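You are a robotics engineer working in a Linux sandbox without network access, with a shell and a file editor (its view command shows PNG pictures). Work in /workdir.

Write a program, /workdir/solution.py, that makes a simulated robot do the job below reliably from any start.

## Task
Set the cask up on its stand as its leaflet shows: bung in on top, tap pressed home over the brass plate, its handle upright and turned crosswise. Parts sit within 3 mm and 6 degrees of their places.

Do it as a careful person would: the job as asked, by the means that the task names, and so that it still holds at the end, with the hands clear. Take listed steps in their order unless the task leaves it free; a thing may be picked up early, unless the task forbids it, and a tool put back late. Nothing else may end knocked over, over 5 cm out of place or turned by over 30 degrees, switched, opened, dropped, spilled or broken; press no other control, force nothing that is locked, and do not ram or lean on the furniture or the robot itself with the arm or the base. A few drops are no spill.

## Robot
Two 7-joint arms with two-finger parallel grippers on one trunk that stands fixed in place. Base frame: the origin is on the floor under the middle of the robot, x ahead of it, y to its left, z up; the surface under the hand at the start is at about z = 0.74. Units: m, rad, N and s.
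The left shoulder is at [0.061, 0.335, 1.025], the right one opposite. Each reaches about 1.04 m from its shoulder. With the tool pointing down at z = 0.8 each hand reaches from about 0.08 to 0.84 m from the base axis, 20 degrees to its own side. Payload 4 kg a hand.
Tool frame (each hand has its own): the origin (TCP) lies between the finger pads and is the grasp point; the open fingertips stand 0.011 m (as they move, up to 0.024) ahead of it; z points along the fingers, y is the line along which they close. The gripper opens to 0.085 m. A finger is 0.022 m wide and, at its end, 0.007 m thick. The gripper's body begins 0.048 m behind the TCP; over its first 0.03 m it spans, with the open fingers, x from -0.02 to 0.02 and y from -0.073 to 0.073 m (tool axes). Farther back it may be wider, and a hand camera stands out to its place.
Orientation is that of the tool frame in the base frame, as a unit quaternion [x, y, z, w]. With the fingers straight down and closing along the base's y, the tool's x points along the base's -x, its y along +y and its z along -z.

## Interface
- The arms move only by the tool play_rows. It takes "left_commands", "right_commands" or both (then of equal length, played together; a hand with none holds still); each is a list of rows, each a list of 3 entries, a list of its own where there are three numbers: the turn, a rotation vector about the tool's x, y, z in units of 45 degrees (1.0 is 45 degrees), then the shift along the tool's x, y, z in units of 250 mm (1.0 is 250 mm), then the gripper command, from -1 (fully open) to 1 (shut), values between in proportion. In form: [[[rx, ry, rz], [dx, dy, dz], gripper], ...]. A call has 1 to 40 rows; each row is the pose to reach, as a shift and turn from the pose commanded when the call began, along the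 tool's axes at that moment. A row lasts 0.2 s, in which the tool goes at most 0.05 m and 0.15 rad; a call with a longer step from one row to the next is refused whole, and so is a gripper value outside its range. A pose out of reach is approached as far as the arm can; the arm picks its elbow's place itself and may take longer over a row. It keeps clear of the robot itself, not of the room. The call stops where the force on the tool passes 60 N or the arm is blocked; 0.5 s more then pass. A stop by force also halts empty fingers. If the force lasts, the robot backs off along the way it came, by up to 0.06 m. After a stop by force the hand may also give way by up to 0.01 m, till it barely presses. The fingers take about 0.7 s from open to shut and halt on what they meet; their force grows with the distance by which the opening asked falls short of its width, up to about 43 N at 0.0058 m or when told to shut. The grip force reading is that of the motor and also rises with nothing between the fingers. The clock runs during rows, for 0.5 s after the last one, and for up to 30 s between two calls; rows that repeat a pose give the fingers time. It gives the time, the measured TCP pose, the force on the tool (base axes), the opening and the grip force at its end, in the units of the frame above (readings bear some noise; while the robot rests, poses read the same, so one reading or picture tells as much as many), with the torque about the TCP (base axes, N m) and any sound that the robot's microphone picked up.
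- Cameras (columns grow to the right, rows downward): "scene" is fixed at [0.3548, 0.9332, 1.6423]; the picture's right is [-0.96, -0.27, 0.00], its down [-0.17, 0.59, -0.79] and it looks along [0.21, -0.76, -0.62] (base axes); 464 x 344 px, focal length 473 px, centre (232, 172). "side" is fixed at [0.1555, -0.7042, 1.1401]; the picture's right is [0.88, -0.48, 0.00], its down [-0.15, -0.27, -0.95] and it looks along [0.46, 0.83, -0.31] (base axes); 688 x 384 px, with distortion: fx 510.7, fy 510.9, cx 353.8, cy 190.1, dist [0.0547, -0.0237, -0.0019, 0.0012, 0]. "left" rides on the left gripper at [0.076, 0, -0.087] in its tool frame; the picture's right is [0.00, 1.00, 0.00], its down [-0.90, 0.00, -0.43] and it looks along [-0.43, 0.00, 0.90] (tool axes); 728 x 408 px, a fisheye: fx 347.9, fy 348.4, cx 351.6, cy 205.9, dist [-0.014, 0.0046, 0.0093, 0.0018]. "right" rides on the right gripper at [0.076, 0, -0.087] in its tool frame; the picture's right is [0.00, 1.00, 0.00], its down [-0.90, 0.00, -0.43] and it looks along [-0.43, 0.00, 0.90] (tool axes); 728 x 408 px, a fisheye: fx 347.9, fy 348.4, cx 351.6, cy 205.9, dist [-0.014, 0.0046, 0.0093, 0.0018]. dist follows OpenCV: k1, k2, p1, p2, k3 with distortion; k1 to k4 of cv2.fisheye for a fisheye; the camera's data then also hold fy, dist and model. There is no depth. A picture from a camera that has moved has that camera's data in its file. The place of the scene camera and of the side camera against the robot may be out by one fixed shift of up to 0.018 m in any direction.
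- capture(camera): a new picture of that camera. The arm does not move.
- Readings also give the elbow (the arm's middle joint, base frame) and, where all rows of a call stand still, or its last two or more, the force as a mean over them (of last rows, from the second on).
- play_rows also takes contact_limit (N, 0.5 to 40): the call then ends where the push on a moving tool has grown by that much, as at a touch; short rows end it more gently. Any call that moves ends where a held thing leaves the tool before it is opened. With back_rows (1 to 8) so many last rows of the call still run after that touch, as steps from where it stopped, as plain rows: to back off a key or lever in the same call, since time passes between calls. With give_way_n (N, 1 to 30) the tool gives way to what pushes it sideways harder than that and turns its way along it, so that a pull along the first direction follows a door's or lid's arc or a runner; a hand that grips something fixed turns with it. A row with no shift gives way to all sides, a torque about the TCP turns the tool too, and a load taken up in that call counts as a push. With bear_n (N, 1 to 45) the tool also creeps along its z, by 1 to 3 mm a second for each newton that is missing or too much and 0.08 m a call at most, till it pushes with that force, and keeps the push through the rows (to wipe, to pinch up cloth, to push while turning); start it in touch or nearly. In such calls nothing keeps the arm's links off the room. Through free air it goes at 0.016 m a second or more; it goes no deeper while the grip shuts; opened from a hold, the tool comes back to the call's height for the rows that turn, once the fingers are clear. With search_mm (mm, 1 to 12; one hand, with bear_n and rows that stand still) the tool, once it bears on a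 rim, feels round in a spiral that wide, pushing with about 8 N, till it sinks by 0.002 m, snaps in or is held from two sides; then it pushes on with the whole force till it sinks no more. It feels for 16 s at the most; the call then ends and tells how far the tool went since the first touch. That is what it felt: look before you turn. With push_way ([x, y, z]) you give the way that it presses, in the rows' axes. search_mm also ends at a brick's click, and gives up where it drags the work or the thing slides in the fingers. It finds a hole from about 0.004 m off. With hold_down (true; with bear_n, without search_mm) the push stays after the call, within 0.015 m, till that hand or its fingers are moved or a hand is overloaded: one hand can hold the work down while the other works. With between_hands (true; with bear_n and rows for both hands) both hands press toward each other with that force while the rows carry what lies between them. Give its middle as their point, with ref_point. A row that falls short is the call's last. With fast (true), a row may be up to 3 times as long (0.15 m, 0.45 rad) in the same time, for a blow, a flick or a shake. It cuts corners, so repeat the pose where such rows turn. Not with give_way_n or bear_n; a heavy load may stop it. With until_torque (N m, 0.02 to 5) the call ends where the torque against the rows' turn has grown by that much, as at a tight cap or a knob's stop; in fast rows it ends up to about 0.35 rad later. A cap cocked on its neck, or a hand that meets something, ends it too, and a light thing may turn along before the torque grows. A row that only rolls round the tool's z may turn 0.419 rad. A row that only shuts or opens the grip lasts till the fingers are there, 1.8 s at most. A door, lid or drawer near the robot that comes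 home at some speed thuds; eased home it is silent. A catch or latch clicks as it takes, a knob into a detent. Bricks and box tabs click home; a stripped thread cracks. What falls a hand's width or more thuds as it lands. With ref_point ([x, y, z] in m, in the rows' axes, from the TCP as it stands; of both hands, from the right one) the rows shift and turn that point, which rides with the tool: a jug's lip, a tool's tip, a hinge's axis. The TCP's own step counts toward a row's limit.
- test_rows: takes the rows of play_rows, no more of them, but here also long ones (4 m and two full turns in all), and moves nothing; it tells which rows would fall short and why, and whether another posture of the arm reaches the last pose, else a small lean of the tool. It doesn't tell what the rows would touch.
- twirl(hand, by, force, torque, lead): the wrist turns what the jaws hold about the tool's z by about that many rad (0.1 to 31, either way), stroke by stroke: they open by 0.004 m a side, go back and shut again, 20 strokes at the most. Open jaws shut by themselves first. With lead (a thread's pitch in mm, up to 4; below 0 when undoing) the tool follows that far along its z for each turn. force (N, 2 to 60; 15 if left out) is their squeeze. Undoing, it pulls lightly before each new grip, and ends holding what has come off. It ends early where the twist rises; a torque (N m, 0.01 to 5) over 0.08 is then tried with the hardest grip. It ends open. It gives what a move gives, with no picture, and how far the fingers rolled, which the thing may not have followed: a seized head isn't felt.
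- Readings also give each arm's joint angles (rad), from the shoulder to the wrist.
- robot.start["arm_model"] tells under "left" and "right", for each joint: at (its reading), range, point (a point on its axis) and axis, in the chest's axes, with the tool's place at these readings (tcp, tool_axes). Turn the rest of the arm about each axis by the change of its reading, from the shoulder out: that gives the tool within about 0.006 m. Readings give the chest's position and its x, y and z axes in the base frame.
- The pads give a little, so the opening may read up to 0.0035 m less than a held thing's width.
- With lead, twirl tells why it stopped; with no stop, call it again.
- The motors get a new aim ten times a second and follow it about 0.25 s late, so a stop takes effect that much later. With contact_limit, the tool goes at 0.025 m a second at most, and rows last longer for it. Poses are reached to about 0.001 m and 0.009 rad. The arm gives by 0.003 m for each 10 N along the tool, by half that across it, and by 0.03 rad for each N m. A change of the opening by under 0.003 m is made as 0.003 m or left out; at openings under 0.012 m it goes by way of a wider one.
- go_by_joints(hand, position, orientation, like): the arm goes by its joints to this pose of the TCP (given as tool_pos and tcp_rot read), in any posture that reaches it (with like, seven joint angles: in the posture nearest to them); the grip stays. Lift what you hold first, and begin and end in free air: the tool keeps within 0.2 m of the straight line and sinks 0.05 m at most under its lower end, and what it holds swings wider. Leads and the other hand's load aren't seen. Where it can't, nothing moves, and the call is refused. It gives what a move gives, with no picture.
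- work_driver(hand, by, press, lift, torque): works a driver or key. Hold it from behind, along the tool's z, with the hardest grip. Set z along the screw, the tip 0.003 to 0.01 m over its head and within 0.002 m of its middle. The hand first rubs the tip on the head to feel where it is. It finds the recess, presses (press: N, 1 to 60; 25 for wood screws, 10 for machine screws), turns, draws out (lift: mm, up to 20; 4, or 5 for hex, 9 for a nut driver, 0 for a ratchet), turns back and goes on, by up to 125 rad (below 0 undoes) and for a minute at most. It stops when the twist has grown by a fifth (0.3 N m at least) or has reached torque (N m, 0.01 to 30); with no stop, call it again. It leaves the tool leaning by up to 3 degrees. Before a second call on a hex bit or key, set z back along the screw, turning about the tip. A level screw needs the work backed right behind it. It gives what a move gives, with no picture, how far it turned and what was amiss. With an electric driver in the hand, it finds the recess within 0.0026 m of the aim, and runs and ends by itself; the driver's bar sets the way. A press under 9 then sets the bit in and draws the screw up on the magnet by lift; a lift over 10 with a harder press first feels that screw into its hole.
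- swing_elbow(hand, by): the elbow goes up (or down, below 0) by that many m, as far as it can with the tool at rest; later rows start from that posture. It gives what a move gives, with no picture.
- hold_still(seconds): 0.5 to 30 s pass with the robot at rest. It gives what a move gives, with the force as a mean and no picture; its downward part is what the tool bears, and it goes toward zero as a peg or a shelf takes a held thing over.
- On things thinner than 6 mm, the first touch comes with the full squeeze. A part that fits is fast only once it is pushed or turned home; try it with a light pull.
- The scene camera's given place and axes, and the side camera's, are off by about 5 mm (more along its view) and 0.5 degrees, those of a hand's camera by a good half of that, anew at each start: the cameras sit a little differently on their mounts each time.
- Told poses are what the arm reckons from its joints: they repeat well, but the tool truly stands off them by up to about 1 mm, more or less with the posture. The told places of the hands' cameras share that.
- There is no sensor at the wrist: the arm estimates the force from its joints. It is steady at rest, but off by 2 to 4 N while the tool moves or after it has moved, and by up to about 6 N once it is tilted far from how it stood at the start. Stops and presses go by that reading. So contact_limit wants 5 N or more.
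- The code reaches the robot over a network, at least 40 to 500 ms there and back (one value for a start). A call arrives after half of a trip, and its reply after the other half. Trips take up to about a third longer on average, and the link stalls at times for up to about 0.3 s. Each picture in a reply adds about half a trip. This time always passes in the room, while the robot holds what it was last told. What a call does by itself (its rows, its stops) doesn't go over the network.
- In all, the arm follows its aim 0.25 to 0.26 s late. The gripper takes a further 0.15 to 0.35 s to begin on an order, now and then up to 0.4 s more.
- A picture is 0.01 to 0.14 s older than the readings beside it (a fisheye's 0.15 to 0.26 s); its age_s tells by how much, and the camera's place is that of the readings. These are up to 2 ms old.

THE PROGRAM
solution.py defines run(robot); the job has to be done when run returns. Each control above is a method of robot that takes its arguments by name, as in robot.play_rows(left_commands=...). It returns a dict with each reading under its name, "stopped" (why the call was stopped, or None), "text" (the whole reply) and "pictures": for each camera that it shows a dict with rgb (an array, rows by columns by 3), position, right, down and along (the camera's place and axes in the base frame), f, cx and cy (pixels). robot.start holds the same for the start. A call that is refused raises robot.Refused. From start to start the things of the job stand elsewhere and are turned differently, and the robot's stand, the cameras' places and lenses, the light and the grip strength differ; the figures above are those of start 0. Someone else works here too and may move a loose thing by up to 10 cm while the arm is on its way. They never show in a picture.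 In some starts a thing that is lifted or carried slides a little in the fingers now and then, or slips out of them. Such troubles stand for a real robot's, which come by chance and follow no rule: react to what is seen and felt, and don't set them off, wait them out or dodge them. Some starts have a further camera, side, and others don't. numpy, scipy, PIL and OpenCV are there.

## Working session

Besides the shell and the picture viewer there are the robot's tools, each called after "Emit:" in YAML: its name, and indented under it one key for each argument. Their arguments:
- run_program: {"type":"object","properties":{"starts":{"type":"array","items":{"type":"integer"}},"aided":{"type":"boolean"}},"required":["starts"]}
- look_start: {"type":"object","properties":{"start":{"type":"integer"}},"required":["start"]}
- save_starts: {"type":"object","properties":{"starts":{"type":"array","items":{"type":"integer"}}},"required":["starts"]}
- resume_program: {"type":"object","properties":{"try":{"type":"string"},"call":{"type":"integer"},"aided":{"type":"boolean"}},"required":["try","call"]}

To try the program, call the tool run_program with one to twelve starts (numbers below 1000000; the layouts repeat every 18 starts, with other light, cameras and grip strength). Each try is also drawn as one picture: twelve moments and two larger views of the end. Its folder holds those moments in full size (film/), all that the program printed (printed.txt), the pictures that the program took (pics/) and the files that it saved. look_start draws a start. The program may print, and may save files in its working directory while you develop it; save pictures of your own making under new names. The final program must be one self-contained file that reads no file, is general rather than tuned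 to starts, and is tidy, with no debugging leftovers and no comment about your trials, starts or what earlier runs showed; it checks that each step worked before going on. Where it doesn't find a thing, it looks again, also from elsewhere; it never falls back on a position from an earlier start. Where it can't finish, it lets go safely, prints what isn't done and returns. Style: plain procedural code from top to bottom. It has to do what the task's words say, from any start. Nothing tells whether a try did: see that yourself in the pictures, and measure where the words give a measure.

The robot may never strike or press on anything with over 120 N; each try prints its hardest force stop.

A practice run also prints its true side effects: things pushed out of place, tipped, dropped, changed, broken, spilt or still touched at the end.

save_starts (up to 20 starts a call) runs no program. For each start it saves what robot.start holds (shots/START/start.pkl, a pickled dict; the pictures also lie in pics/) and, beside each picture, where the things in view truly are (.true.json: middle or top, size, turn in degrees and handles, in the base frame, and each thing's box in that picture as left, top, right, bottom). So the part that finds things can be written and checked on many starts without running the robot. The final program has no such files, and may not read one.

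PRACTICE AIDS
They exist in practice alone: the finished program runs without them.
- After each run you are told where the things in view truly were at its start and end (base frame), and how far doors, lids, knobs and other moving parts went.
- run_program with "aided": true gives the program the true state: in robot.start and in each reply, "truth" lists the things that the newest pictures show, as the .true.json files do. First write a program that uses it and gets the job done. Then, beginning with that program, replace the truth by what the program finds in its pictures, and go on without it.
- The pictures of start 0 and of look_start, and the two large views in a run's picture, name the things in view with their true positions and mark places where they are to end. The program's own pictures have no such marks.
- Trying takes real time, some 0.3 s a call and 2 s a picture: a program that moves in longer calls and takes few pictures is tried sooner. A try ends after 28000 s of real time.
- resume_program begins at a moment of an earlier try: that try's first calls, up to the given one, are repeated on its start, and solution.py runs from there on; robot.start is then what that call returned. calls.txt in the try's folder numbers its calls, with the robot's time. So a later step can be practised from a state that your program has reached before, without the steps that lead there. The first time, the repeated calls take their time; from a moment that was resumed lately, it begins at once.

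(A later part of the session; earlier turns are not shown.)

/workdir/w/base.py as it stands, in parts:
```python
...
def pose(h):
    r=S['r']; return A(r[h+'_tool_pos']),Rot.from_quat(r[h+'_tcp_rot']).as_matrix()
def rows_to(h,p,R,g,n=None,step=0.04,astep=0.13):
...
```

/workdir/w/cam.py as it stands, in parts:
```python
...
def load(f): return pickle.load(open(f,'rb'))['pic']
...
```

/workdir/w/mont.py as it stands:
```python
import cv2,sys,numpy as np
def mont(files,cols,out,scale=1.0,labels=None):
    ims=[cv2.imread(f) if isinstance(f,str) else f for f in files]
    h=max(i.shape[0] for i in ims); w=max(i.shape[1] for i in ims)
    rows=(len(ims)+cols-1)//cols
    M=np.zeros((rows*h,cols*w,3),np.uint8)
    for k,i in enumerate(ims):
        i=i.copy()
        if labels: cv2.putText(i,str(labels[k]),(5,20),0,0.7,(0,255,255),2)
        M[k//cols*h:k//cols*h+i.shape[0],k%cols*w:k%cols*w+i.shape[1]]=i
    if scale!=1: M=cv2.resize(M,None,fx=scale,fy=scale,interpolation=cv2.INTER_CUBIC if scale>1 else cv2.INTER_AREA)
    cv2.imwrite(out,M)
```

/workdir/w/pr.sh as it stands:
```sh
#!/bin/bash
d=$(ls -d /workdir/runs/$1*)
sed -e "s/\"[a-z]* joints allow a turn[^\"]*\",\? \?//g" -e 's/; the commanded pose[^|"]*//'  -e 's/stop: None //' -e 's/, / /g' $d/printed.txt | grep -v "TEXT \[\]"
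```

Emit:
resume_program:
  try: "008_start7"
  call: 194
  aided: true

```text
start 7: the program ran to its end; ended at 284 s after 118 calls; force stops 0; side effects: none; picture: runs/012_start7/film.png
truly, at the start (base frame, m): cask cradle middle [0.539, -0.15, 0.781], turned -90.0 degrees; cask cradle middle [0.614, -0.15, 0.781], turned -90.0 degrees; small oak cask middle [0.509, 0.27, 0.803], turned -90.0 degrees; tap handle middle [0.554, -0.23, 0.775], turned 157.0 degrees; wooden bung middle [0.345, -0.153, 0.765], turned 37.0 degrees; wooden cask tap middle [0.42, -0.11, 0.761], turned -90.0 degrees; cask plinth middle [0.509, 0.05, 0.759], turned -90.0 degrees; cask work board middle [0.509, 0.05, 0.756], turned -90.0 degrees; cask leaflet middle [0.842, -0.033, 0.873], turned -81.0 degrees
truly, at the end (base frame, m): cask cradle middle [0.498, 0.055, 0.786], turned -90.0 degrees; cask cradle middle [0.578, 0.055, 0.786], turned -90.0 degrees; small oak cask middle [0.541, 0.055, 0.848], turned -90.0 degrees; tap handle middle [0.453, 0.054, 0.852], turned -91.0 degrees; wooden bung middle [0.541, 0.064, 0.907], turned 27.0 degrees; wooden cask tap middle [0.463, 0.055, 0.848], turned -90.0 degrees; cask plinth middle [0.508, 0.055, 0.759], turned -90.0 degrees; cask work board middle [0.509, 0.05, 0.756], turned -90.0 degrees; cask leaflet middle [0.842, -0.033, 0.873], turned -81.0 degrees
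373] [0.3, 0.2, -0.1]  [([0.54, 0.054, 0.917], 36.0, 0), ([0.539, 0.054, 0.848], -89.0, 90)]
down [0.4501, 0.3787, 1.0506] [0.8, -1.5, 0.6] [0.5392, 0.0549, 0.9363] [1.1, -1.1, 2.7]  [([0.54, 0.054, 0.916], 36.0, 0), ([0.539, 0.054, 0.848], -89.0, 90)]
down [0.45, 0.3787, 1.0507] [1.0, -1.6, 0.5] [0.5393, 0.055, 0.9362] [0.4, -2.0, 7.1]  [([0.54, 0.055, 0.916], 36.0, 0), ([0.539, 0.054, 0.848], -89.0, 90)]
down [0.4499, 0.3787, 1.0507] [0.9, -1.4, 0.6] [0.539, 0.0549, 0.9362] [1.0, -0.3, 9.8]  [([0.54, 0.055, 0.916], 36.0, 1), ([0.539, 0.054, 0.848], -90.0, 90)]
down [0.4498, 0.3787, 1.0508] [0.9, -1.5, 0.5] [0.5392, 0.0551, 0.9362] [0.2, -1.1, 13.7]  [([0.54, 0.055, 0.915], 36.0, 1), ([0.54, 0.054, 0.848], -90.0, 90)]
down [0.4498, 0.3787, 1.0508] [1.0, -1.2, 0.5] [0.5393, 0.0553, 0.9361] [0.2, -1.8, 17.6]  [([0.54, 0.055, 0.915], 36.0, 1), ([0.54, 0.054, 0.848], -90.0, 90)]
down [0.4497, 0.3787, 1.0508] [0.9, -1.4, 0.5] [0.5397, 0.0552, 0.9361] [-0.5, -2.4, 22.0]  [([0.54, 0.055, 0.915], 36.0, 0), ([0.54, 0.055, 0.848], -90.0, 90)]
down [0.4496, 0.3787, 1.0509] [0.7, -1.4, 0.6] [0.5398, 0.0554, 0.9359] [-0.3, -1.9, 25.2]  [([0.541, 0.055, 0.915], 36.0, 0), ([0.54, 0.055, 0.848], -90.0, 90)]
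down [0.4496, 0.3787, 1.0509] [0.9, -1.4, 0.5] [0.54, 0.0556, 0.9358] [-0.5, -2.5, 27.9]  [([0.541, 0.056, 0.915], 36.0, 1), ([0.54, 0.055, 0.847], -90.0, 90)]
down [0.4497, 0.3792, 1.05] [0.7, 0.1, 0.0] [0.5405, 0.056, 0.9345] [-1.3, -3.1, 31.3]  [([0.541, 0.056, 0.915], 35.0, 1), ([0.54, 0.055, 0.847], -90.0, 90)]
down [0.4503, 0.3789, 1.0505] [1.4, 1.6, 0.3] [0.5407, 0.0562, 0.9324] [-1.2, -4.1, 32.6]  [([0.541, 0.056, 0.915], 35.0, 1), ([0.541, 0.055, 0.847], -90.0, 90)]
down [0.4503, 0.3789, 1.0505] [1.3, 1.6, 0.5] [0.5409, 0.056, 0.9292] [-1.4, -3.3, 34.3]  [([0.542, 0.056, 0.915], 34.0, 1), ([0.541, 0.055, 0.847], -90.0, 90)]
down [0.4503, 0.3789, 1.0505] [1.4, 1.5, 0.2] [0.5415, 0.0564, 0.9262] [-1.6, -3.3, 33.3]  [([0.542, 0.056, 0.915], 34.0, 1), ([0.541, 0.055, 0.847], -90.0, 90)]
down [0.4503, 0.3789, 1.0505] [1.3, 1.6, 0.5] [0.5414, 0.0562, 0.9239] [1.0, -1.8, 32.3]  [([0.542, 0.056, 0.915], 34.0, 0), ([0.541, 0.055, 0.847], -90.0, 90)]
down [0.4503, 0.3789, 1.0505] [1.2, 1.7, 0.6] [0.5412, 0.0562, 0.9218] [-0.3, -3.1, 35.0]  [([0.542, 0.056, 0.915], 34.0, 0), ([0.541, 0.055, 0.848], -90.0, 90)]
down [0.4502, 0.3788, 1.0506] [1.2, 1.4, 0.4] [0.5413, 0.0563, 0.9217] [-0.5, -3.2, 39.0]  [([0.542, 0.056, 0.915], 34.0, 0), ([0.541, 0.055, 0.848], -90.0, 90)]
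```

```bash
cd /workdir; w/pr.sh 012 | sed -e 's/^\(over\|down\|left\) [^]]*\] [^]]*\]/\1/' -e 's/| l [^|]*//' | head -18 | cut -c1-220; python3 -c "
import sys; sys.path.insert(0,'w')
from mont import *
d='runs/012_start7/'
mont([cv2.imread(d+f'{i}.png')[:,150:580] for i in ('hv1','h2','h4','h6','bv0','b2','b4','b6s')],4,'w/m1.png',1.1)
"
```

```text
   TRUTH [('cradle' [0.497 0.054 0.786] -90.0 0) ('cradle' [0.577 0.055 0.786] -90.0 0) ('cask' [0.539 0.054 0.848] -89.0 90) ('handle' [0.554 -0.23 0.775] 157.0 0) ('bung' [0.345 -0.153 0.765] 37.0 0) ('tap' [0.461 0.05
   settle 2 [-0.55  0.4   0.5 ] [0.12 0.27 0.13]
grip t=205.4 | r p[0.5554 -0.225 0.806] F[-0.4 -0.6 -1.0] T[0.03 0.0 0.17] w0.0360 g44
   TRUTH [('handle' [0.554 -0.23 0.775] 157.0 0)]
   settle 2 [-0.2 -0.1 -0.2] [-0.2  -0.33 -0.36]
over [0.4463 0.0529 0.9173] [0.2 0.1 -0.8]  [([0.452 0.053 0.887] -91.0 0) ([0.461 0.053 0.848] -89.0 90) ([0.539 0.054 0.848] -89.0 90)]
down [0.4463 0.0531 0.9146] [0.6 1.2 0.1]  [([0.452 0.053 0.884] -91.0 0) ([0.461 0.053 0.848] -89.0 90) ([0.539 0.054 0.848] -89.0 90)]
down [0.4462 0.0531 0.9111] [1.5 -0.9 -1.3]  [([0.452 0.053 0.88] -91.0 0) ([0.461 0.053 0.848] -89.0 90) ([0.539 0.054 0.848] -89.0 90)]
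down [0.446 0.0531 0.9082] [-0.3 0.0 0.0]  [([0.451 0.053 0.877] -91.0 0) ([0.461 0.053 0.848] -89.0 90) ([0.539 0.054 0.848] -89.0 90)]
down [0.4462 0.0531 0.9058] [-0.7 -0.3 -0.1]  [([0.451 0.053 0.875] -91.0 0) ([0.461 0.053 0.848] -89.0 90) ([0.539 0.054 0.848] -89.0 90)]
down [0.4467 0.0526 0.9022] [-0.4 0.0 -1.0]  [([0.452 0.053 0.871] -91.0 0) ([0.461 0.053 0.848] -89.0 90) ([0.539 0.054 0.848] -89.0 90)]
down [0.4465 0.0528 0.8996] [-0.3 -0.2 -0.9]  [([0.452 0.053 0.869] -91.0 0) ([0.461 0.053 0.848] -89.0 90) ([0.539 0.054 0.848] -89.0 90)]
down [0.4465 0.053 0.8966] [-0.9 0.0 0.8]  [([0.452 0.053 0.866] -91.0 0) ([0.461 0.053 0.848] -89.0 90) ([0.539 0.054 0.848] -89.0 90)]
down [0.4467 0.0529 0.8932] [-0.2 -1.0 -0.3]  [([0.452 0.053 0.862] -91.0 0) ([0.461 0.053 0.848] -89.0 90) ([0.539 0.054 0.848] -89.0 90)]
down [0.4465 0.0529 0.8901] [0.0 -0.8 -0.5]  [([0.452 0.053 0.859] -91.0 0) ([0.461 0.053 0.848] -89.0 90) ([0.539 0.054 0.848] -89.0 90)]
down [0.4465 0.0526 0.8868] [-0.3 0.6 -0.4]  [([0.452 0.053 0.856] -91.0 0) ([0.461 0.053 0.848] -89.0 90) ([0.539 0.054 0.848] -89.0 90)]
down [0.4467 0.0527 0.8839] [-0.4 0.8 -0.6]  [([0.452 0.053 0.853] -91.0 0) ([0.461 0.053 0.848] -89.0 90) ([0.539 0.054 0.848] -89.0 90)]
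down [0.4464 0.0531 0.8824] [0.6 0.4 3.2]  [([0.452 0.053 0.852] -91.0 0) ([0.461 0.053 0.848] -89.0 90) ([0.539 0.054 0.848] -89.0 90)]
```

View /workdir/w/m1.png

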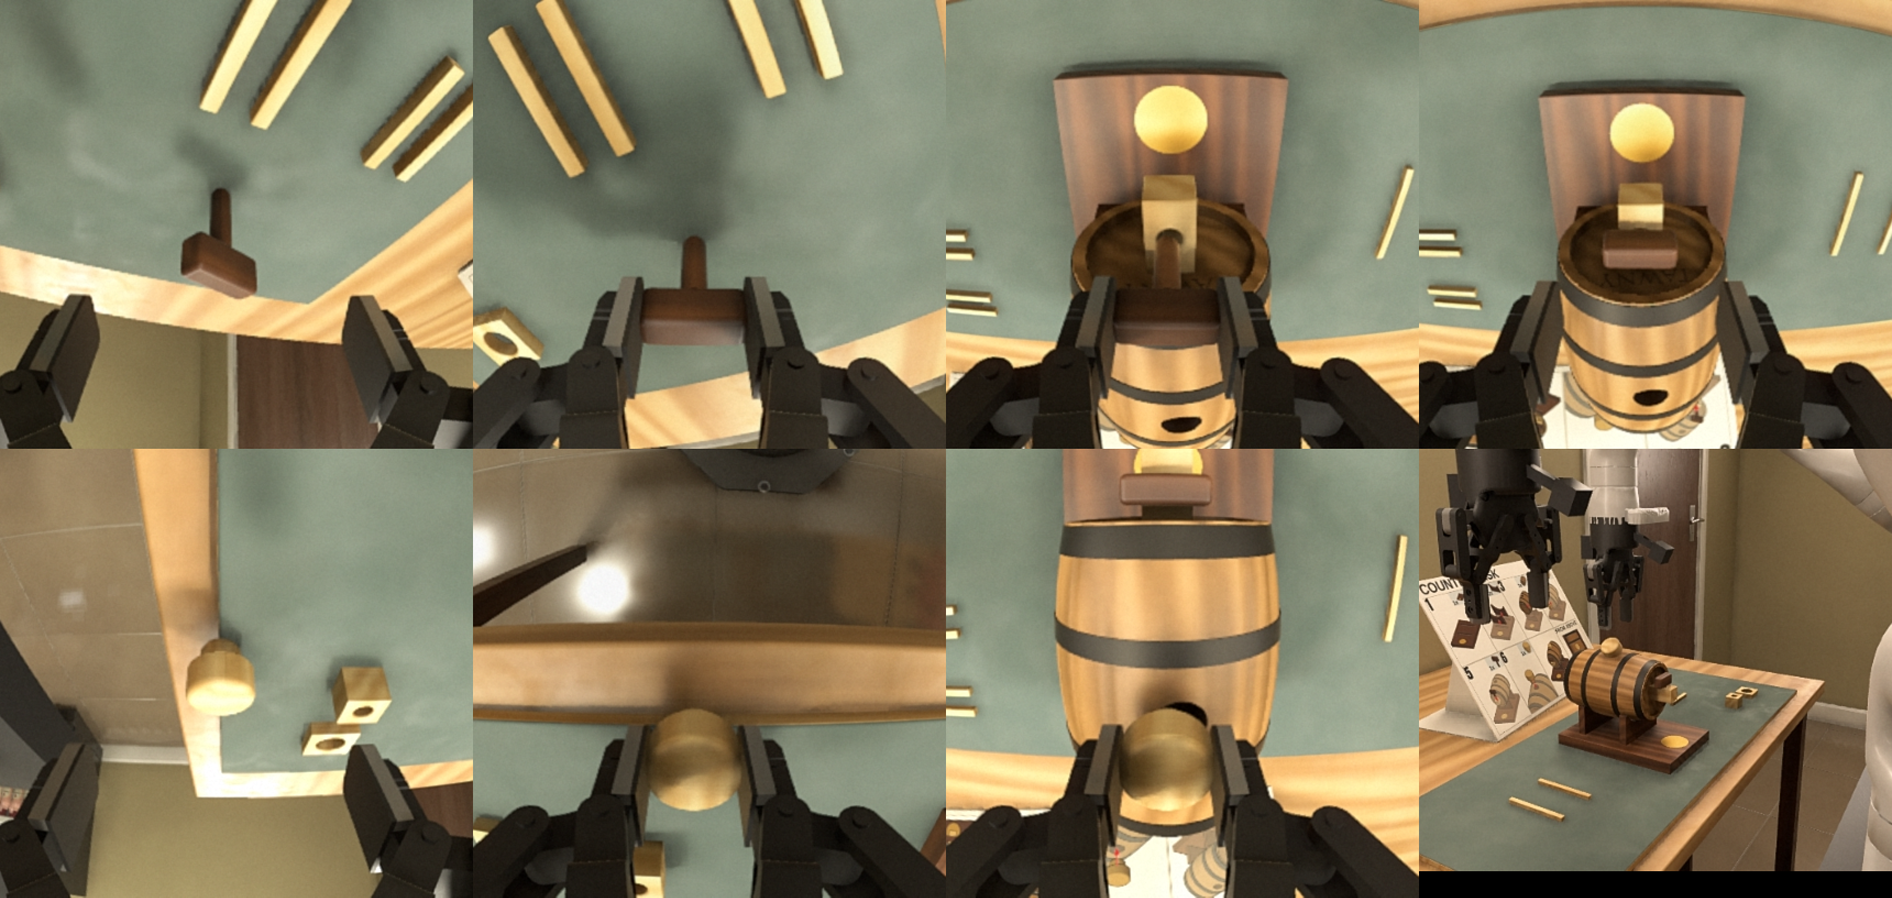

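```bash
mkdir -p /workdir/src; cd /workdir; cat > src/a_geom.py <<'E'
"""Sets the counter cask up as its leaflet shows: cradles, cask, tap, handle, bung.

Every part is found in the hand cameras' pictures by fitting its outline. Poses are 4 x 4
matrices in the base frame; a part's own frame has its origin in the middle of its box and
its axes as they lie in the finished assembly (x from the tap toward the far head, z up).
"""
import cv2
import numpy as np
from scipy.spatial.transform import Rotation

X, Y, Z = np.eye(3)
TABLE = 0.74

robot = None    # the robot's interface
now = {}        # its latest readings
asked = {}      # the opening last asked of each gripper
mount = {}      # the correction of each hand camera's told place
world = {}      # the pose of every part found so far
held = {}       # hand -> (part, the part's pose in the tool frame)


# ---------------------------------------------------------------- poses

def vec(*values):
    return np.array(values, float)


def unit(v):
    return v / (np.linalg.norm(v, axis=-1, keepdims=True) + 1e-12)


def shift(*offset):
    pose = np.eye(4)
    pose[:3, 3] = np.ravel(offset)
    return pose


def turn(axis, degrees):
    pose = np.eye(4)
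    pose[:3, :3] = Rotation.from_rotvec(np.radians(degrees) * axis).as_matrix()
    return pose


def inverse(pose):
    return np.linalg.inv(pose)


def apply(pose, points):
    return points @ pose[:3, :3].T + pose[:3, 3]


def placed(pose, position):
    """The same orientation at another position."""
    pose = pose.copy()
    pose[:3, 3] = position
    return pose


def nudged(pose, twist):
    """The pose shifted by twist[:3] and turned about its origin by twist[3:] (base axes)."""
    pose = pose.copy()
    pose[:3, :3] = Rotation.from_rotvec(twist[3:]).as_matrix() @ pose[:3, :3]
    pose[:3, 3] += twist[:3]
    return pose


def difference(a, b):
    """The twist that takes pose a to pose b."""
    return np.r_[b[:3, 3] - a[:3, 3], Rotation.from_matrix(b[:3, :3] @ a[:3, :3].T).as_rotvec()]


def apart(a, b):
    """How far two poses are apart, in m and degrees."""
    twist = difference(a, b)
    return np.linalg.norm(twist[:3]), np.degrees(np.linalg.norm(twist[3:]))


def heading(pose):
    return np.degrees(np.arctan2(pose[1, 0], pose[0, 0]))


DOWN = turn(Y, 180)


E
cat > src/b_shapes.py <<'E'
# ---------------------------------------------------------------- the parts' shapes

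SLOTS = (0.07, -0.01)               # along the plinth, from its middle
CASK_ON_PLINTH = shift(0.03, 0, 0.089)
TAP_IN_CASK = shift(-0.079, 0, 0)
HANDLE_IN_TAP = shift(-0.0095, 0, 0.004)
BUNG_IN_CASK = shift(0, 0, 0.054)
ARC_RADIUS, ARC_MIDDLE = 0.0535, 0.063
# the holders and rails that are fixed on the board: middle and half sizes
FIXTURES = [((-0.085, -0.225, 0.016), (0.0125, 0.0125, 0.011)),
            ((-0.085, -0.285, 0.012), (0.0165, 0.0165, 0.007)),
            ((0.030, -0.2, 0.009), (0.013, 0.03, 0.004)),
            ((0.105, -0.2, 0.009), (0.013, 0.03, 0.004)),
            ((0, 0.195, 0.008), (0.04, 0.004, 0.003)),
            ((0, 0.245, 0.008), (0.04, 0.004, 0.003))]


def belly(x):
    """The cask's radius along its axis."""
    return 0.053 - 0.008 * (x / 0.075) ** 2


def straight(a, b, face1, face2, step, rounding=0.0):
    """Samples of an edge as rows: point, tangent, the two faces' normals, rounding."""
    count = max(2, int(np.linalg.norm(b - a) / step))
    points = a + np.outer((np.arange(count) + 0.7) / (count + 0.4), b - a)
    return np.c_[points, np.tile(np.r_[unit(b - a), face1, face2, rounding], (count, 1))]


def circle(middle, axis, radius, step, face1, face2=None, rounding=0.0):
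    """Samples of a round edge. A face is given as (outward, along the axis)."""
    count = max(16, int(2 * np.pi * radius / step))
    angle = np.arange(count)[:, None] * 2 * np.pi / count
    out = np.cos(angle) * Y + np.sin(angle) * np.cross(axis, Y)
    faces = [unit(f[0] * out + f[1] * axis) for f in (face1, face2 or face1)]
    return np.c_[middle + radius * out, np.cross(axis, out), faces[0], faces[1], np.full(count, rounding)]


def box(middle, half, step, rounding=0.0):
    half, edges = vec(*half) - rounding, []
    for along, first, second in ((X, Y, Z), (Y, Z, X), (Z, X, Y)):
        for a in (first, -first):
            for b in (second, -second):
                corner = middle + (a + b) * half
                edges.append(straight(corner - along * half, corner + along * half, a, b, step, rounding))
    return edges


def plinth_edges():
    edges = box(vec(0, 0, 0), (0.105, 0.07, 0.009), 0.008)
    edges.append(circle(vec(-0.076, 0, 0.0092), Z, 0.022, 0.004, (0, 1)))
    for x in SLOTS:
        corners = [vec(x + a * 0.0064, b * 0.0504, 0.009) for a, b in ((-1, -1), (1, -1), (1, 1), (-1, 1))]
        edges += [straight(corners[i - 1], corners[i], Z, Z, 0.004) for i in range(4)]
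    return edges


def cradle_edges():
    horn = np.arccos((ARC_MIDDLE - 0.031) / ARC_RADIUS)
    arc = [(ARC_RADIUS * np.sin(a), ARC_MIDDLE - ARC_RADIUS * np.cos(a)) for a in np.linspace(horn, -horn, 13)]
    profile = [vec(0, y, z) for y, z in [(-0.05, -0.031), (0.05, -0.031), (0.05, 0.031)] + arc + [(-0.05, 0.031)]]
    faces = [unit(np.cross(profile[i] - profile[i - 1], X)) for i in range(len(profile))]
    edges = []
    for i, corner in enumerate(profile):
        edges += [straight(profile[i - 1] + 0.006 * s, corner + 0.006 * s, faces[i], s, 0.004) for s in (X, -X)]
        following = faces[(i + 1) % len(faces)]
        if faces[i] @ following < 0.9:
            edges.append(straight(corner - 0.006 * X, corner + 0.006 * X, faces[i], following, 0.003))
    return edges


def cask_edges():
    edges = []
    for s in (1, -1):
        for x in (0.025, 0.035, 0.063):
            edges.append(circle(s * x * X, X, belly(x) + 0.0003, 0.006, (1, s * 2.85 * x)))
        edges.append(circle(s * 0.075 * X, X, 0.045, 0.006, (1, s * 0.2), (0, s)))
        edges.append(circle(s * 0.075 * X, X, 0.039, 0.008, (0, s)))
    hole = circle(vec(0, 0, 0), Z, 0.0105, 0.0015, (0, 1))
    hole[:, 2] = np.sqrt(belly(hole[:, 0]) ** 2 - hole[:, 1] ** 2)
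    return edges + [hole, circle(-0.07 * X, X, 0.0068, 0.0015, (0, -1))]


def tap_edges():
    return box(vec(-0.01, 0, 0), (0.019, 0.011, 0.011), 0.003) + [
        circle(vec(-0.0095, 0, s * 0.011), Z, 0.0055, 0.0015, (0, s)) for s in (1, -1)] + [
        circle(0.028 * X, X, 0.0055, 0.003, (1, 0), (0, 1), 0.001)]


def handle_edges():
    return box(vec(0, 0, 0.016), (0.0065, 0.018, 0.009), 0.002, 0.002) + [
        circle(-0.0235 * Z, Z, 0.003, 0.002, (1, 0), (0, -1), 0.0015)]


def bung_edges():
    return [circle(0.013 * Z, Z, 0.014, 0.002, (1, 0), (0, 1), 0.002),
            circle(0.001 * Z, Z, 0.014, 0.002, (1, 0), (0, -1), 0.002),
            circle(-0.014 * Z, Z, 0.009, 0.002, (1, 0), (0, -1), 0.001)]


def board_edges():
    return [e for e in box(vec(0, 0, 0), (0.165, 0.385, 0.005), 0.015) if e[:, 2].min() > 0]


def round_side(axis, stations, radius):
    """The side of a turned piece: its axis, stations along it, and the radius and slope at each."""
    radius = np.broadcast_to(radius, stations.shape)
    return axis, stations, radius, np.gradient(radius, stations)


STAVES = np.linspace(-0.072, 0.072, 25)
SHAPES = {
    'board': (board_edges(), []),
    'plinth': (plinth_edges(), []),
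    'cradle': (cradle_edges(), []),
    'cask': (cask_edges(), [round_side(X, STAVES, belly(STAVES))]),
    'tap': (tap_edges(), [round_side(X, np.linspace(0.011, 0.027, 6), 0.0065)]),
    'handle': (handle_edges(), [round_side(Z, np.linspace(-0.023, 0.005, 14), 0.0045)]),
    'bung': (bung_edges(), [round_side(Z, np.linspace(0.002, 0.012, 6), 0.016),
                            round_side(Z, np.linspace(-0.013, -0.003, 5), 0.01)]),
}
EDGES = {name: np.vstack(shape[0]) for name, shape in SHAPES.items()}


def kind(name):
    return name.split()[-1]


def box_distance(points, middle, half):
    q = np.abs(points - middle) - half
    return np.linalg.norm(np.maximum(q, 0), axis=-1) + np.minimum(q.max(-1), 0)


def rod_distance(points, axis, start, end, radius):
    along = points @ axis
    across = np.linalg.norm(points - along[..., None] * axis, axis=-1)
    return box_distance(np.stack([along, across], -1), ((start + end) / 2, 0), ((end - start) / 2, radius))


def distance(name, points):
    """The signed distance from points in a part's own frame to its surface."""
    name = kind(name)
    if name == 'board':
        solids = FIXTURES + [((0, 0, 0), (0.165, 0.385, 0.005))]
        return np.min([box_distance(points, *solid) for solid in solids], 0)
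    if name == 'plinth':
        return box_distance(points, 0, (0.105, 0.07, 0.009))
    if name == 'cradle':
        hollow = ARC_RADIUS - np.hypot(points[..., 1], points[..., 2] - ARC_MIDDLE)
        return np.maximum(box_distance(points, 0, (0.006, 0.05, 0.031)), hollow)
    if name == 'cask':
        length, across = np.abs(points[..., 0]), np.hypot(points[..., 1], points[..., 2])
        solid = np.maximum(length - 0.075, across - belly(np.minimum(length, 0.075)))
        return np.maximum(solid, np.minimum(length - 0.07, 0.039 - across))
    if name == 'tap':
        return np.minimum(box_distance(points, (-0.01, 0, 0), (0.019, 0.011, 0.011)),
                          rod_distance(points, X, 0, 0.028, 0.0055) - 0.001)
    if name == 'handle':
        return np.minimum(box_distance(points, (0, 0, 0.016), (0.0045, 0.016, 0.007)) - 0.002,
                          rod_distance(points, Z, -0.0235, 0.01, 0.003) - 0.0015)
    return np.minimum(rod_distance(points, Z, 0.001, 0.013, 0.014) - 0.002,
                      rod_distance(points, Z, -0.014, 0, 0.009) - 0.001)


def outline(name, eye):
    """The edges of a part that show from eye (in its own frame): points and tangents."""
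    edges = EDGES[kind(name)]
    sight = unit(eye - edges[:, :3])
    first, second = (sight * edges[:, 6:9]).sum(1), (sight * edges[:, 9:12]).sum(1)
    rounded = edges[:, 12] > 0
    shows = np.where(rounded, first * second < 0, np.maximum(first, second) > 0.12)
    edges, sight = edges[shows], sight[shows]
    out = unit(np.cross(edges[:, 3:6], sight))
    out *= np.sign((out * (edges[:, 6:9] + edges[:, 9:12])).sum(1, keepdims=True))
    points, tangents = [edges[:, :3] + edges[:, 12:] * out], [edges[:, 3:6]]
    for axis, stations, radius, slope in SHAPES[kind(name)][1]:
        radial = eye - (eye @ axis) * axis
        cosine = (radius + slope * (eye @ axis - stations)) / (np.linalg.norm(radial) + 1e-9)
        grazes = np.abs(cosine) < 0.95
        for side in (1, -1):
            out = (np.outer(cosine[grazes], unit(radial))
                   + np.outer(side * np.sqrt(1 - cosine[grazes] ** 2), np.cross(axis, unit(radial))))
            points.append(np.outer(stations[grazes], axis) + radius[grazes, None] * out)
            tangents.append(unit(np.cross(out - np.outer(slope[grazes], axis), eye - points[-1])))
    points, tangents = np.vstack(points), np.vstack(tangents)
    rays = points[:, None] + unit(eye - points)[:, None] * np.geomspace(0.001, 0.08, 14)[:, None]
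    free = distance(name, rays).min(1) > -0.0003
    return points[free], tangents[free]


def finger_reach(opening):
    """How far the fingertips stand ahead of the TCP."""
    return np.sqrt(0.0565 ** 2 - (opening / 2 - 0.005) ** 2) - 0.0315


def hand_boxes(opening):
    """Boxes (middle, half sizes) round a gripper, its wrist and its camera, in the tool frame."""
    tip, inner = finger_reach(opening), opening / 2
    boxes = [((0, 0, -0.064), (0.02, max(0.064, inner + 0.031), 0.016)),
             ((0, 0, -0.15), (0.047, 0.047, 0.072)),
             ((0.083, 0, -0.101), (0.024, 0.022, 0.024)),
             ((0.06, 0, -0.185), (0.035, 0.046, 0.015))]
    for s in (1, -1):
        boxes += [((0, s * (inner + 0.004), tip - 0.019), (0.011, 0.004, 0.019)),
                  ((0, s * (inner + 0.011), tip - 0.026), (0.008, 0.004, 0.014)),
                  ((0, s * (inner + 0.011), tip - 0.054), (0.019, 0.012, 0.016)),
                  ((0, s * (inner + 0.028), tip - 0.06), (0.014, 0.008, 0.012))]
    return boxes


E
cat > src/c_vision.py <<'E'
# ---------------------------------------------------------------- pictures

def make_view(hand, picture, tool, opening):
    """A hand camera's picture with all that is needed to measure in it."""
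    told = np.eye(4)
    u, _, v = np.linalg.svd(np.stack([picture['right'], picture['down'], picture['along']], 1))
    told[:3, :3], told[:3, 3] = u @ v, picture['position']
    image = cv2.GaussianBlur(np.asarray(picture['rgb'], np.float32), (0, 0), 0.6)
    return {'hand': hand, 'told': told, 'tool': tool, 'opening': opening, 'image': image,
            'focal': vec(picture['f'], picture['fy']), 'centre': vec(picture['cx'], picture['cy']),
            'dist': vec(*picture['dist'])}


def camera(view):
    return view['told'] @ mount[view['hand']]


def project(view, points):
    local = apply(inverse(camera(view)), points)
    across = np.hypot(local[..., 0], local[..., 1]) + 1e-12
    angle = np.arctan2(across, local[..., 2])
    square, k = np.minimum(angle, 1.3) ** 2, view['dist']
    angle = angle * (1 + square * (k[0] + square * (k[1] + square * (k[2] + square * k[3]))))
    return local[..., :2] * (angle / across)[..., None] * view['focal'] + view['centre']


def in_frame(view, pixels):
    rows, columns = view['image'].shape[:2]
    return ((pixels > 3).all(-1) & (pixels < (columns - 4, rows - 4)).all(-1)
            & (np.linalg.norm((pixels - view['centre']) / view['focal'], axis=-1) < 1.02))


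def in_sight(view, points, name=None):
    """Which points are in the picture, hidden neither by the gripper nor by another part."""
    eye = camera(view)[:3, 3]
    way = eye - points
    steps = np.geomspace(0.002, 0.2, 36)
    steps = np.minimum(steps, np.linalg.norm(way, axis=1, keepdims=True))
    rays = points[:, None] + unit(way)[:, None] * steps[..., None]
    margin = np.minimum(0.001, 0.1 * steps - 0.0008)
    free = in_frame(view, project(view, points))
    local = apply(inverse(view['tool']), rays)
    boxes = hand_boxes(view['opening'])
    for middle, half in boxes[:1] + boxes[4:]:
        free &= (np.abs(local - middle) > vec(*half) + margin[..., None]).any(-1).all(1)
    for other, pose in world.items():
        if other != name:
            near = distance(other, apply(inverse(pose), rays[:, ::5])).min(1) < 0.04
            free[near] &= (distance(other, apply(inverse(pose), rays[near])) > margin[near]).all(1)
    return free


def visible_outline(view, name, pose):
    points, tangents = outline(name, apply(inverse(pose), camera(view)[:3, 3]))
    points, tangents = apply(pose, points), tangents @ pose[:3, :3].T
    free = in_sight(view, points, name)
    return points[free], tangents[free]


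def normals_at(view, points, tangents):
    pixels = project(view, points)
    along = unit(project(view, points + 0.0002 * tangents) - pixels)
    return pixels, along[:, ::-1] * (1, -1)


def match_edges(view, points, tangents, span):
    """For each point the offset (px, along its normal) of the best edge within span, and its strength."""
    pixels, normals = normals_at(view, points, tangents)
    offsets = np.arange(-span - 1.5, span + 1.6, 0.5)
    profile = 0
    for aside in (-1.5, 0, 1.5):
        line = (pixels + aside * normals[:, ::-1] * (1, -1))[:, None] + normals[:, None] * offsets[:, None]
        line = line.astype(np.float32)
        profile += cv2.remap(view['image'], line[..., 0], line[..., 1], cv2.INTER_CUBIC,
                             borderMode=cv2.BORDER_REPLICATE) / 3
    slope = np.linalg.norm(profile[:, 2:] - profile[:, :-2], axis=2)
    contrast = slope / (profile[:, 1:-1].mean(2) + 40)
    middle = slope[:, 1:-1]
    peaks = (middle >= slope[:, :-2]) & (middle > slope[:, 2:])
    offsets = offsets[2:-2]
    merit = peaks * np.minimum(contrast[:, 1:-1], 0.25) * np.exp(-0.7 * (offsets / span) ** 2)
    best, row = merit.argmax(1), np.arange(len(points))
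    before, at, after = slope[row, best], slope[row, best + 1], slope[row, best + 2]
    fine = np.clip(0.25 * (before - after) / np.minimum(before - 2 * at + after, -1e-6), -0.25, 0.25)
    strength = np.clip((contrast[row, best + 1] - 0.025) / 0.06, 0, 1) * peaks[row, best]
    return pixels, normals, offsets[best] + fine, strength


def fit(views, freedom, spans=(7, 5, 3, 2, 2), calibrate=None):
    """Moves parts in world till their outlines lie on the pictures' edges.

    freedom gives for each part how far it may be off (m and rad, along and about the base axes).
    With calibrate, that hand's camera mount is corrected too. Returns for each part the share
    of its visible outline that lies on an edge.
    """
    names = list(freedom)
    sigma = np.concatenate([freedom[n] for n in names] + [[0.004] * 3 + [0.007] * 3 if calibrate else [1e-9] * 6])
    moved, support = np.zeros(len(sigma)), {}
    if calibrate:
        moved[-6:] = difference(np.eye(4), mount[calibrate])
    for span in spans:
        rows, misses, weights = [], [], []
        hits = {name: [] for name in names}
        for view in views:
            eye = camera(view)
            for index, name in enumerate(names):
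                points, tangents = visible_outline(view, name, world[name])
                if len(points) < 4:
                    continue
                pixels, normals, offset, strength = match_edges(view, points, tangents, span)
                pull = np.stack([((project(view, points + 1e-5 * a) - pixels) * normals).sum(1) / 1e-5
                                 for a in (X, Y, Z)], 1)
                row = np.zeros((len(points), len(sigma)))
                row[:, 6 * index:6 * index + 6] = np.c_[pull, np.cross(points - world[name][:3, 3], pull)]
                if view['hand'] == calibrate:
                    row[:, -6:] = -np.c_[pull @ eye[:3, :3], np.cross(points - eye[:3, 3], pull) @ eye[:3, :3]]
                rows.append(row * sigma)
                misses.append(offset)
                weights.append(strength)
                hits[name].append(strength * (np.abs(offset) < 1.3))
        support = {n: np.concatenate(h).sum() / max(20, sum(map(len, h))) if h else 0.0 for n, h in hits.items()}
        if not rows:
            break
        rows, misses, weights = np.vstack(rows), np.concatenate(misses), np.concatenate(weights)
        step = np.zeros(len(sigma))
        for scale in (span, span / 2, span / 3, span / 4):
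            weighted = rows.T * weights / (1 + ((misses - rows @ step) / scale) ** 2) ** 2
            step = np.linalg.solve(weighted @ rows + np.eye(len(sigma)), weighted @ misses - moved / sigma)
        step *= sigma
        moved += step
        for index, name in enumerate(names):
            world[name] = nudged(world[name], step[6 * index:6 * index + 6])
        if calibrate:
            mount[calibrate] = nudged(mount[calibrate], step[-6:])
    return support


def loose(level, height, tilt, yaw):
    """How far a part may be off: across and up (mm), tilted and turned (degrees)."""
    return np.r_[vec(level, level, height) / 1000, np.radians([tilt, tilt, yaw])] + 1e-9


E
cat > w/dev.py <<'E'
import sys,glob,pickle,json,time
sys.path.insert(0,'/workdir/w')
from mont import mont
for f in sorted(glob.glob('/workdir/src/[a-y]_*.py')): exec(compile(open(f).read(),f,'exec'))
np.set_printoptions(precision=4,suppress=True,linewidth=170)
mount.update(left=np.eye(4),right=np.eye(4))
def toolof(r,h):
    T=np.eye(4); T[:3,:3]=Rotation.from_quat(r[h+'_tcp_rot']).as_matrix(); T[:3,3]=r[h+'_tool_pos']; return T
CM=np.eye(4); _a=np.radians(25.55); CM[:3,:3]=np.array([[0,1,0],[-np.cos(_a),0,-np.sin(_a)],[-np.sin(_a),0,np.cos(_a)]]).T; CM[:3,3]=[0.076,0,-0.0865]
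def lv(f,h='right',w=None):
    d=pickle.load(open(glob.glob('/workdir/runs/'+f.replace('/','*/')+'.pkl')[0],'rb'))
    v=make_view(h,d['pic'],None,w if w is not None else d['r'].get(h+'_width',0.085)); v['tool']=v['told']@inverse(CM); v['truth']=d.get('truth'); return v
def draw(v,names=None,s=2,crop=None):
    im=cv2.resize(np.clip(v['image'],0,255).astype(np.uint8)[:,:,::-1],None,fx=s,fy=s,interpolation=cv2.INTER_CUBIC)
    for n in names or world:
        P,T=visible_outline(v,n,world[n])
        if len(P)==0: continue
        q,nn,o,st=match_edges(v,P,T,2)
        for a,b,c in zip(q,o,st):
            cv2.circle(im,tuple(np.round(((a+0.5)*s-0.5)*16).astype(int)),16,(0,255,0) if c>0.5 and abs(b)<1.3 else (0,0,255),-1,cv2.LINE_AA,4)
    if crop is not None:
        c=project(v,world[crop[0]][:3,3]); r=crop[1]*s; im=cv2.getRectSubPix(im,(2*r,2*r),tuple((c*s).tolist()))
    return im
def ps(T): return '%s %s'%(np.round(T[:3,3]*1000,2),np.round(np.degrees(Rotation.from_matrix(T[:3,:3]).as_rotvec()),2))
def groups(views,name,span=2):
    """mean miss (mm) per edge group as a best shift vector, for tuning sizes"""
    k=kind(name); keep=EDGES[k],SHAPES[k]
    items=[('e',e) for e in keep[1][0]]+[('s',s) for s in keep[1][1]]
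    for t,e in items:
        EDGES[k]=e if t=='e' else keep[0][:0]; SHAPES[k]=(keep[1][0],[e] if t=='s' else [])
        J=[];O=[]
        for v in views:
            pose=v.get('pose',world[name])
            P,T=visible_outline(v,name,pose)
            if len(P)<1: continue
            q,n,o,st=match_edges(v,P,T,span)
            pull=np.stack([((project(v,P+1e-5*a)-q)*n).sum(1)/1e-5 for a in(X,Y,Z)],1)@pose[:3,:3]
            L=apply(inverse(pose),P)
            if t=='s': rad=unit(L-np.outer(L@e[0],e[0]))
            elif np.ptp(e[:,3:6],axis=0).max()>1: rad=unit(L-e[:,:3].mean(0)); ax=unit(np.cross(e[0,3:6],e[3,3:6])); rad=unit(rad-np.outer(rad@ax,ax))
            else: rad=0*L
            ok=st>0.6; J.append(np.c_[pull,(pull*rad).sum(1)][ok]/1000); O.append(o[ok])
        if J and sum(map(len,O))>8:
            J=np.vstack(J);O=np.concatenate(O); x=np.zeros(4)
            for it in range(5):
                W=J.T/(1+((O-J@x)/0.6)**2); x=np.linalg.solve(W@J+np.eye(4)*1.0,W@O)
            if t=='s' or len(e)>3: print('  ',t,np.round(e[:,:3].mean(0)*1000,1) if t=='e' else (e[1].mean(),e[2].mean()),'n',len(O),'dxyz,dr',np.round(x,2),'rms %.2f'%np.std(O-J@x))
    EDGES[k],SHAPES[k]=keep
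E
cat > w/t1.py <<'E'
exec(open('/workdir/w/dev.py').read())
V=[lv('003/pl%d'%i) for i in range(5)]
world['plinth']=shift(0.509,0.05,0.759)
t=time.time(); print(fit(V,{'plinth':loose(10,3,0,5)},spans=(10,8,5,3,2,2),calibrate='right'),time.time()-t)
print(ps(world['plinth']),'mount',ps(mount['right']))
for v in V:
    keep=world['plinth']; print(fit([v],{'plinth':loose(10,0,0,5)}),ps(world['plinth'])); world['plinth']=keep
groups(V,'plinth')
pickle.dump(mount,open('/workdir/w/mount7.pkl','wb'))
mont([draw(v,s=1) for v in V[:4]],2,'/workdir/w/m1.png')
E
python3 w/t1.py
```

```text
{'plinth': np.float32(0.9844039)} 0.1197957992553711
[509.53  49.5  758.85] [ 0.   -0.    0.13] mount [ 0.63 -2.59 -1.65] [ 0.28  0.17 -0.24]
{'plinth': np.float32(1.0)} [509.65  49.55 758.85] [ 0.   -0.    0.14]
{'plinth': np.float32(0.9973206)} [509.67  49.73 758.85] [ 0.   -0.    0.15]
{'plinth': np.float32(0.99818)} [509.37  49.68 758.85] [ 0.   -0.    0.08]
{'plinth': np.float32(0.9816381)} [508.84  49.44 758.85] [0.   0.   0.15]
{'plinth': np.float32(0.99518603)} [509.63  49.09 758.85] [ 0.   -0.    0.26]
   e [-0. 70.  9.] n 123 dxyz,dr [-0.    0.15 -0.13  0.  ] rms 0.52
   e [ -0. -70.   9.] n 126 dxyz,dr [-0.   -0.29 -0.52  0.  ] rms 0.20
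   e [105.   0.   9.] n 83 dxyz,dr [-0.33 -0.    0.5   0.  ] rms 0.54
   e [-105.    0.    9.] n 66 dxyz,dr [ 0.2   0.   -0.13  0.  ] rms 0.44
   e [-76.   -0.    9.2] n 145 dxyz,dr [-0.14 -0.12 -0.04  0.1 ] rms 0.35
   e [63.6  0.   9. ] n 125 dxyz,dr [-0.29  0.    0.54  0.  ] rms 0.52
   e [76.4  0.   9. ] n 125 dxyz,dr [ 0.15 -0.   -0.3   0.  ] rms 0.45
   e [-16.4   0.    9. ] n 125 dxyz,dr [-0.17 -0.   -0.44  0.  ] rms 0.55
   e [-3.6  0.   9. ] n 125 dxyz,dr [ 0.08 -0.   -0.25  0.  ] rms 0.43
```

```bash
cd /workdir; ls; ls src w runs; wc -l src/* w/*.py
```

```text
pics
runs
shots
solution.py
src
start0
w
runs:
002_start7
003_start7
004_start7
005_start7
006_start7
007_start7
008_start7
009_start7
010_start7
011_start7
012_start7

src:
a_geom.py
b_shapes.py
c_vision.py

w:
base.py
cam.py
dev.py
e1.py
e2.py
e3.py
kin.py
m1.png
m2.png
mont.py
mount7.pkl
post.py
pr.sh
t1.py
   84 src/a_geom.py
  210 src/b_shapes.py
  142 src/c_vision.py
   67 w/base.py
   22 w/cam.py
   48 w/dev.py
   25 w/e1.py
   29 w/e2.py
   34 w/e3.py
   17 w/kin.py
   12 w/mont.py
   27 w/post.py
   10 w/t1.py
  727 total
```

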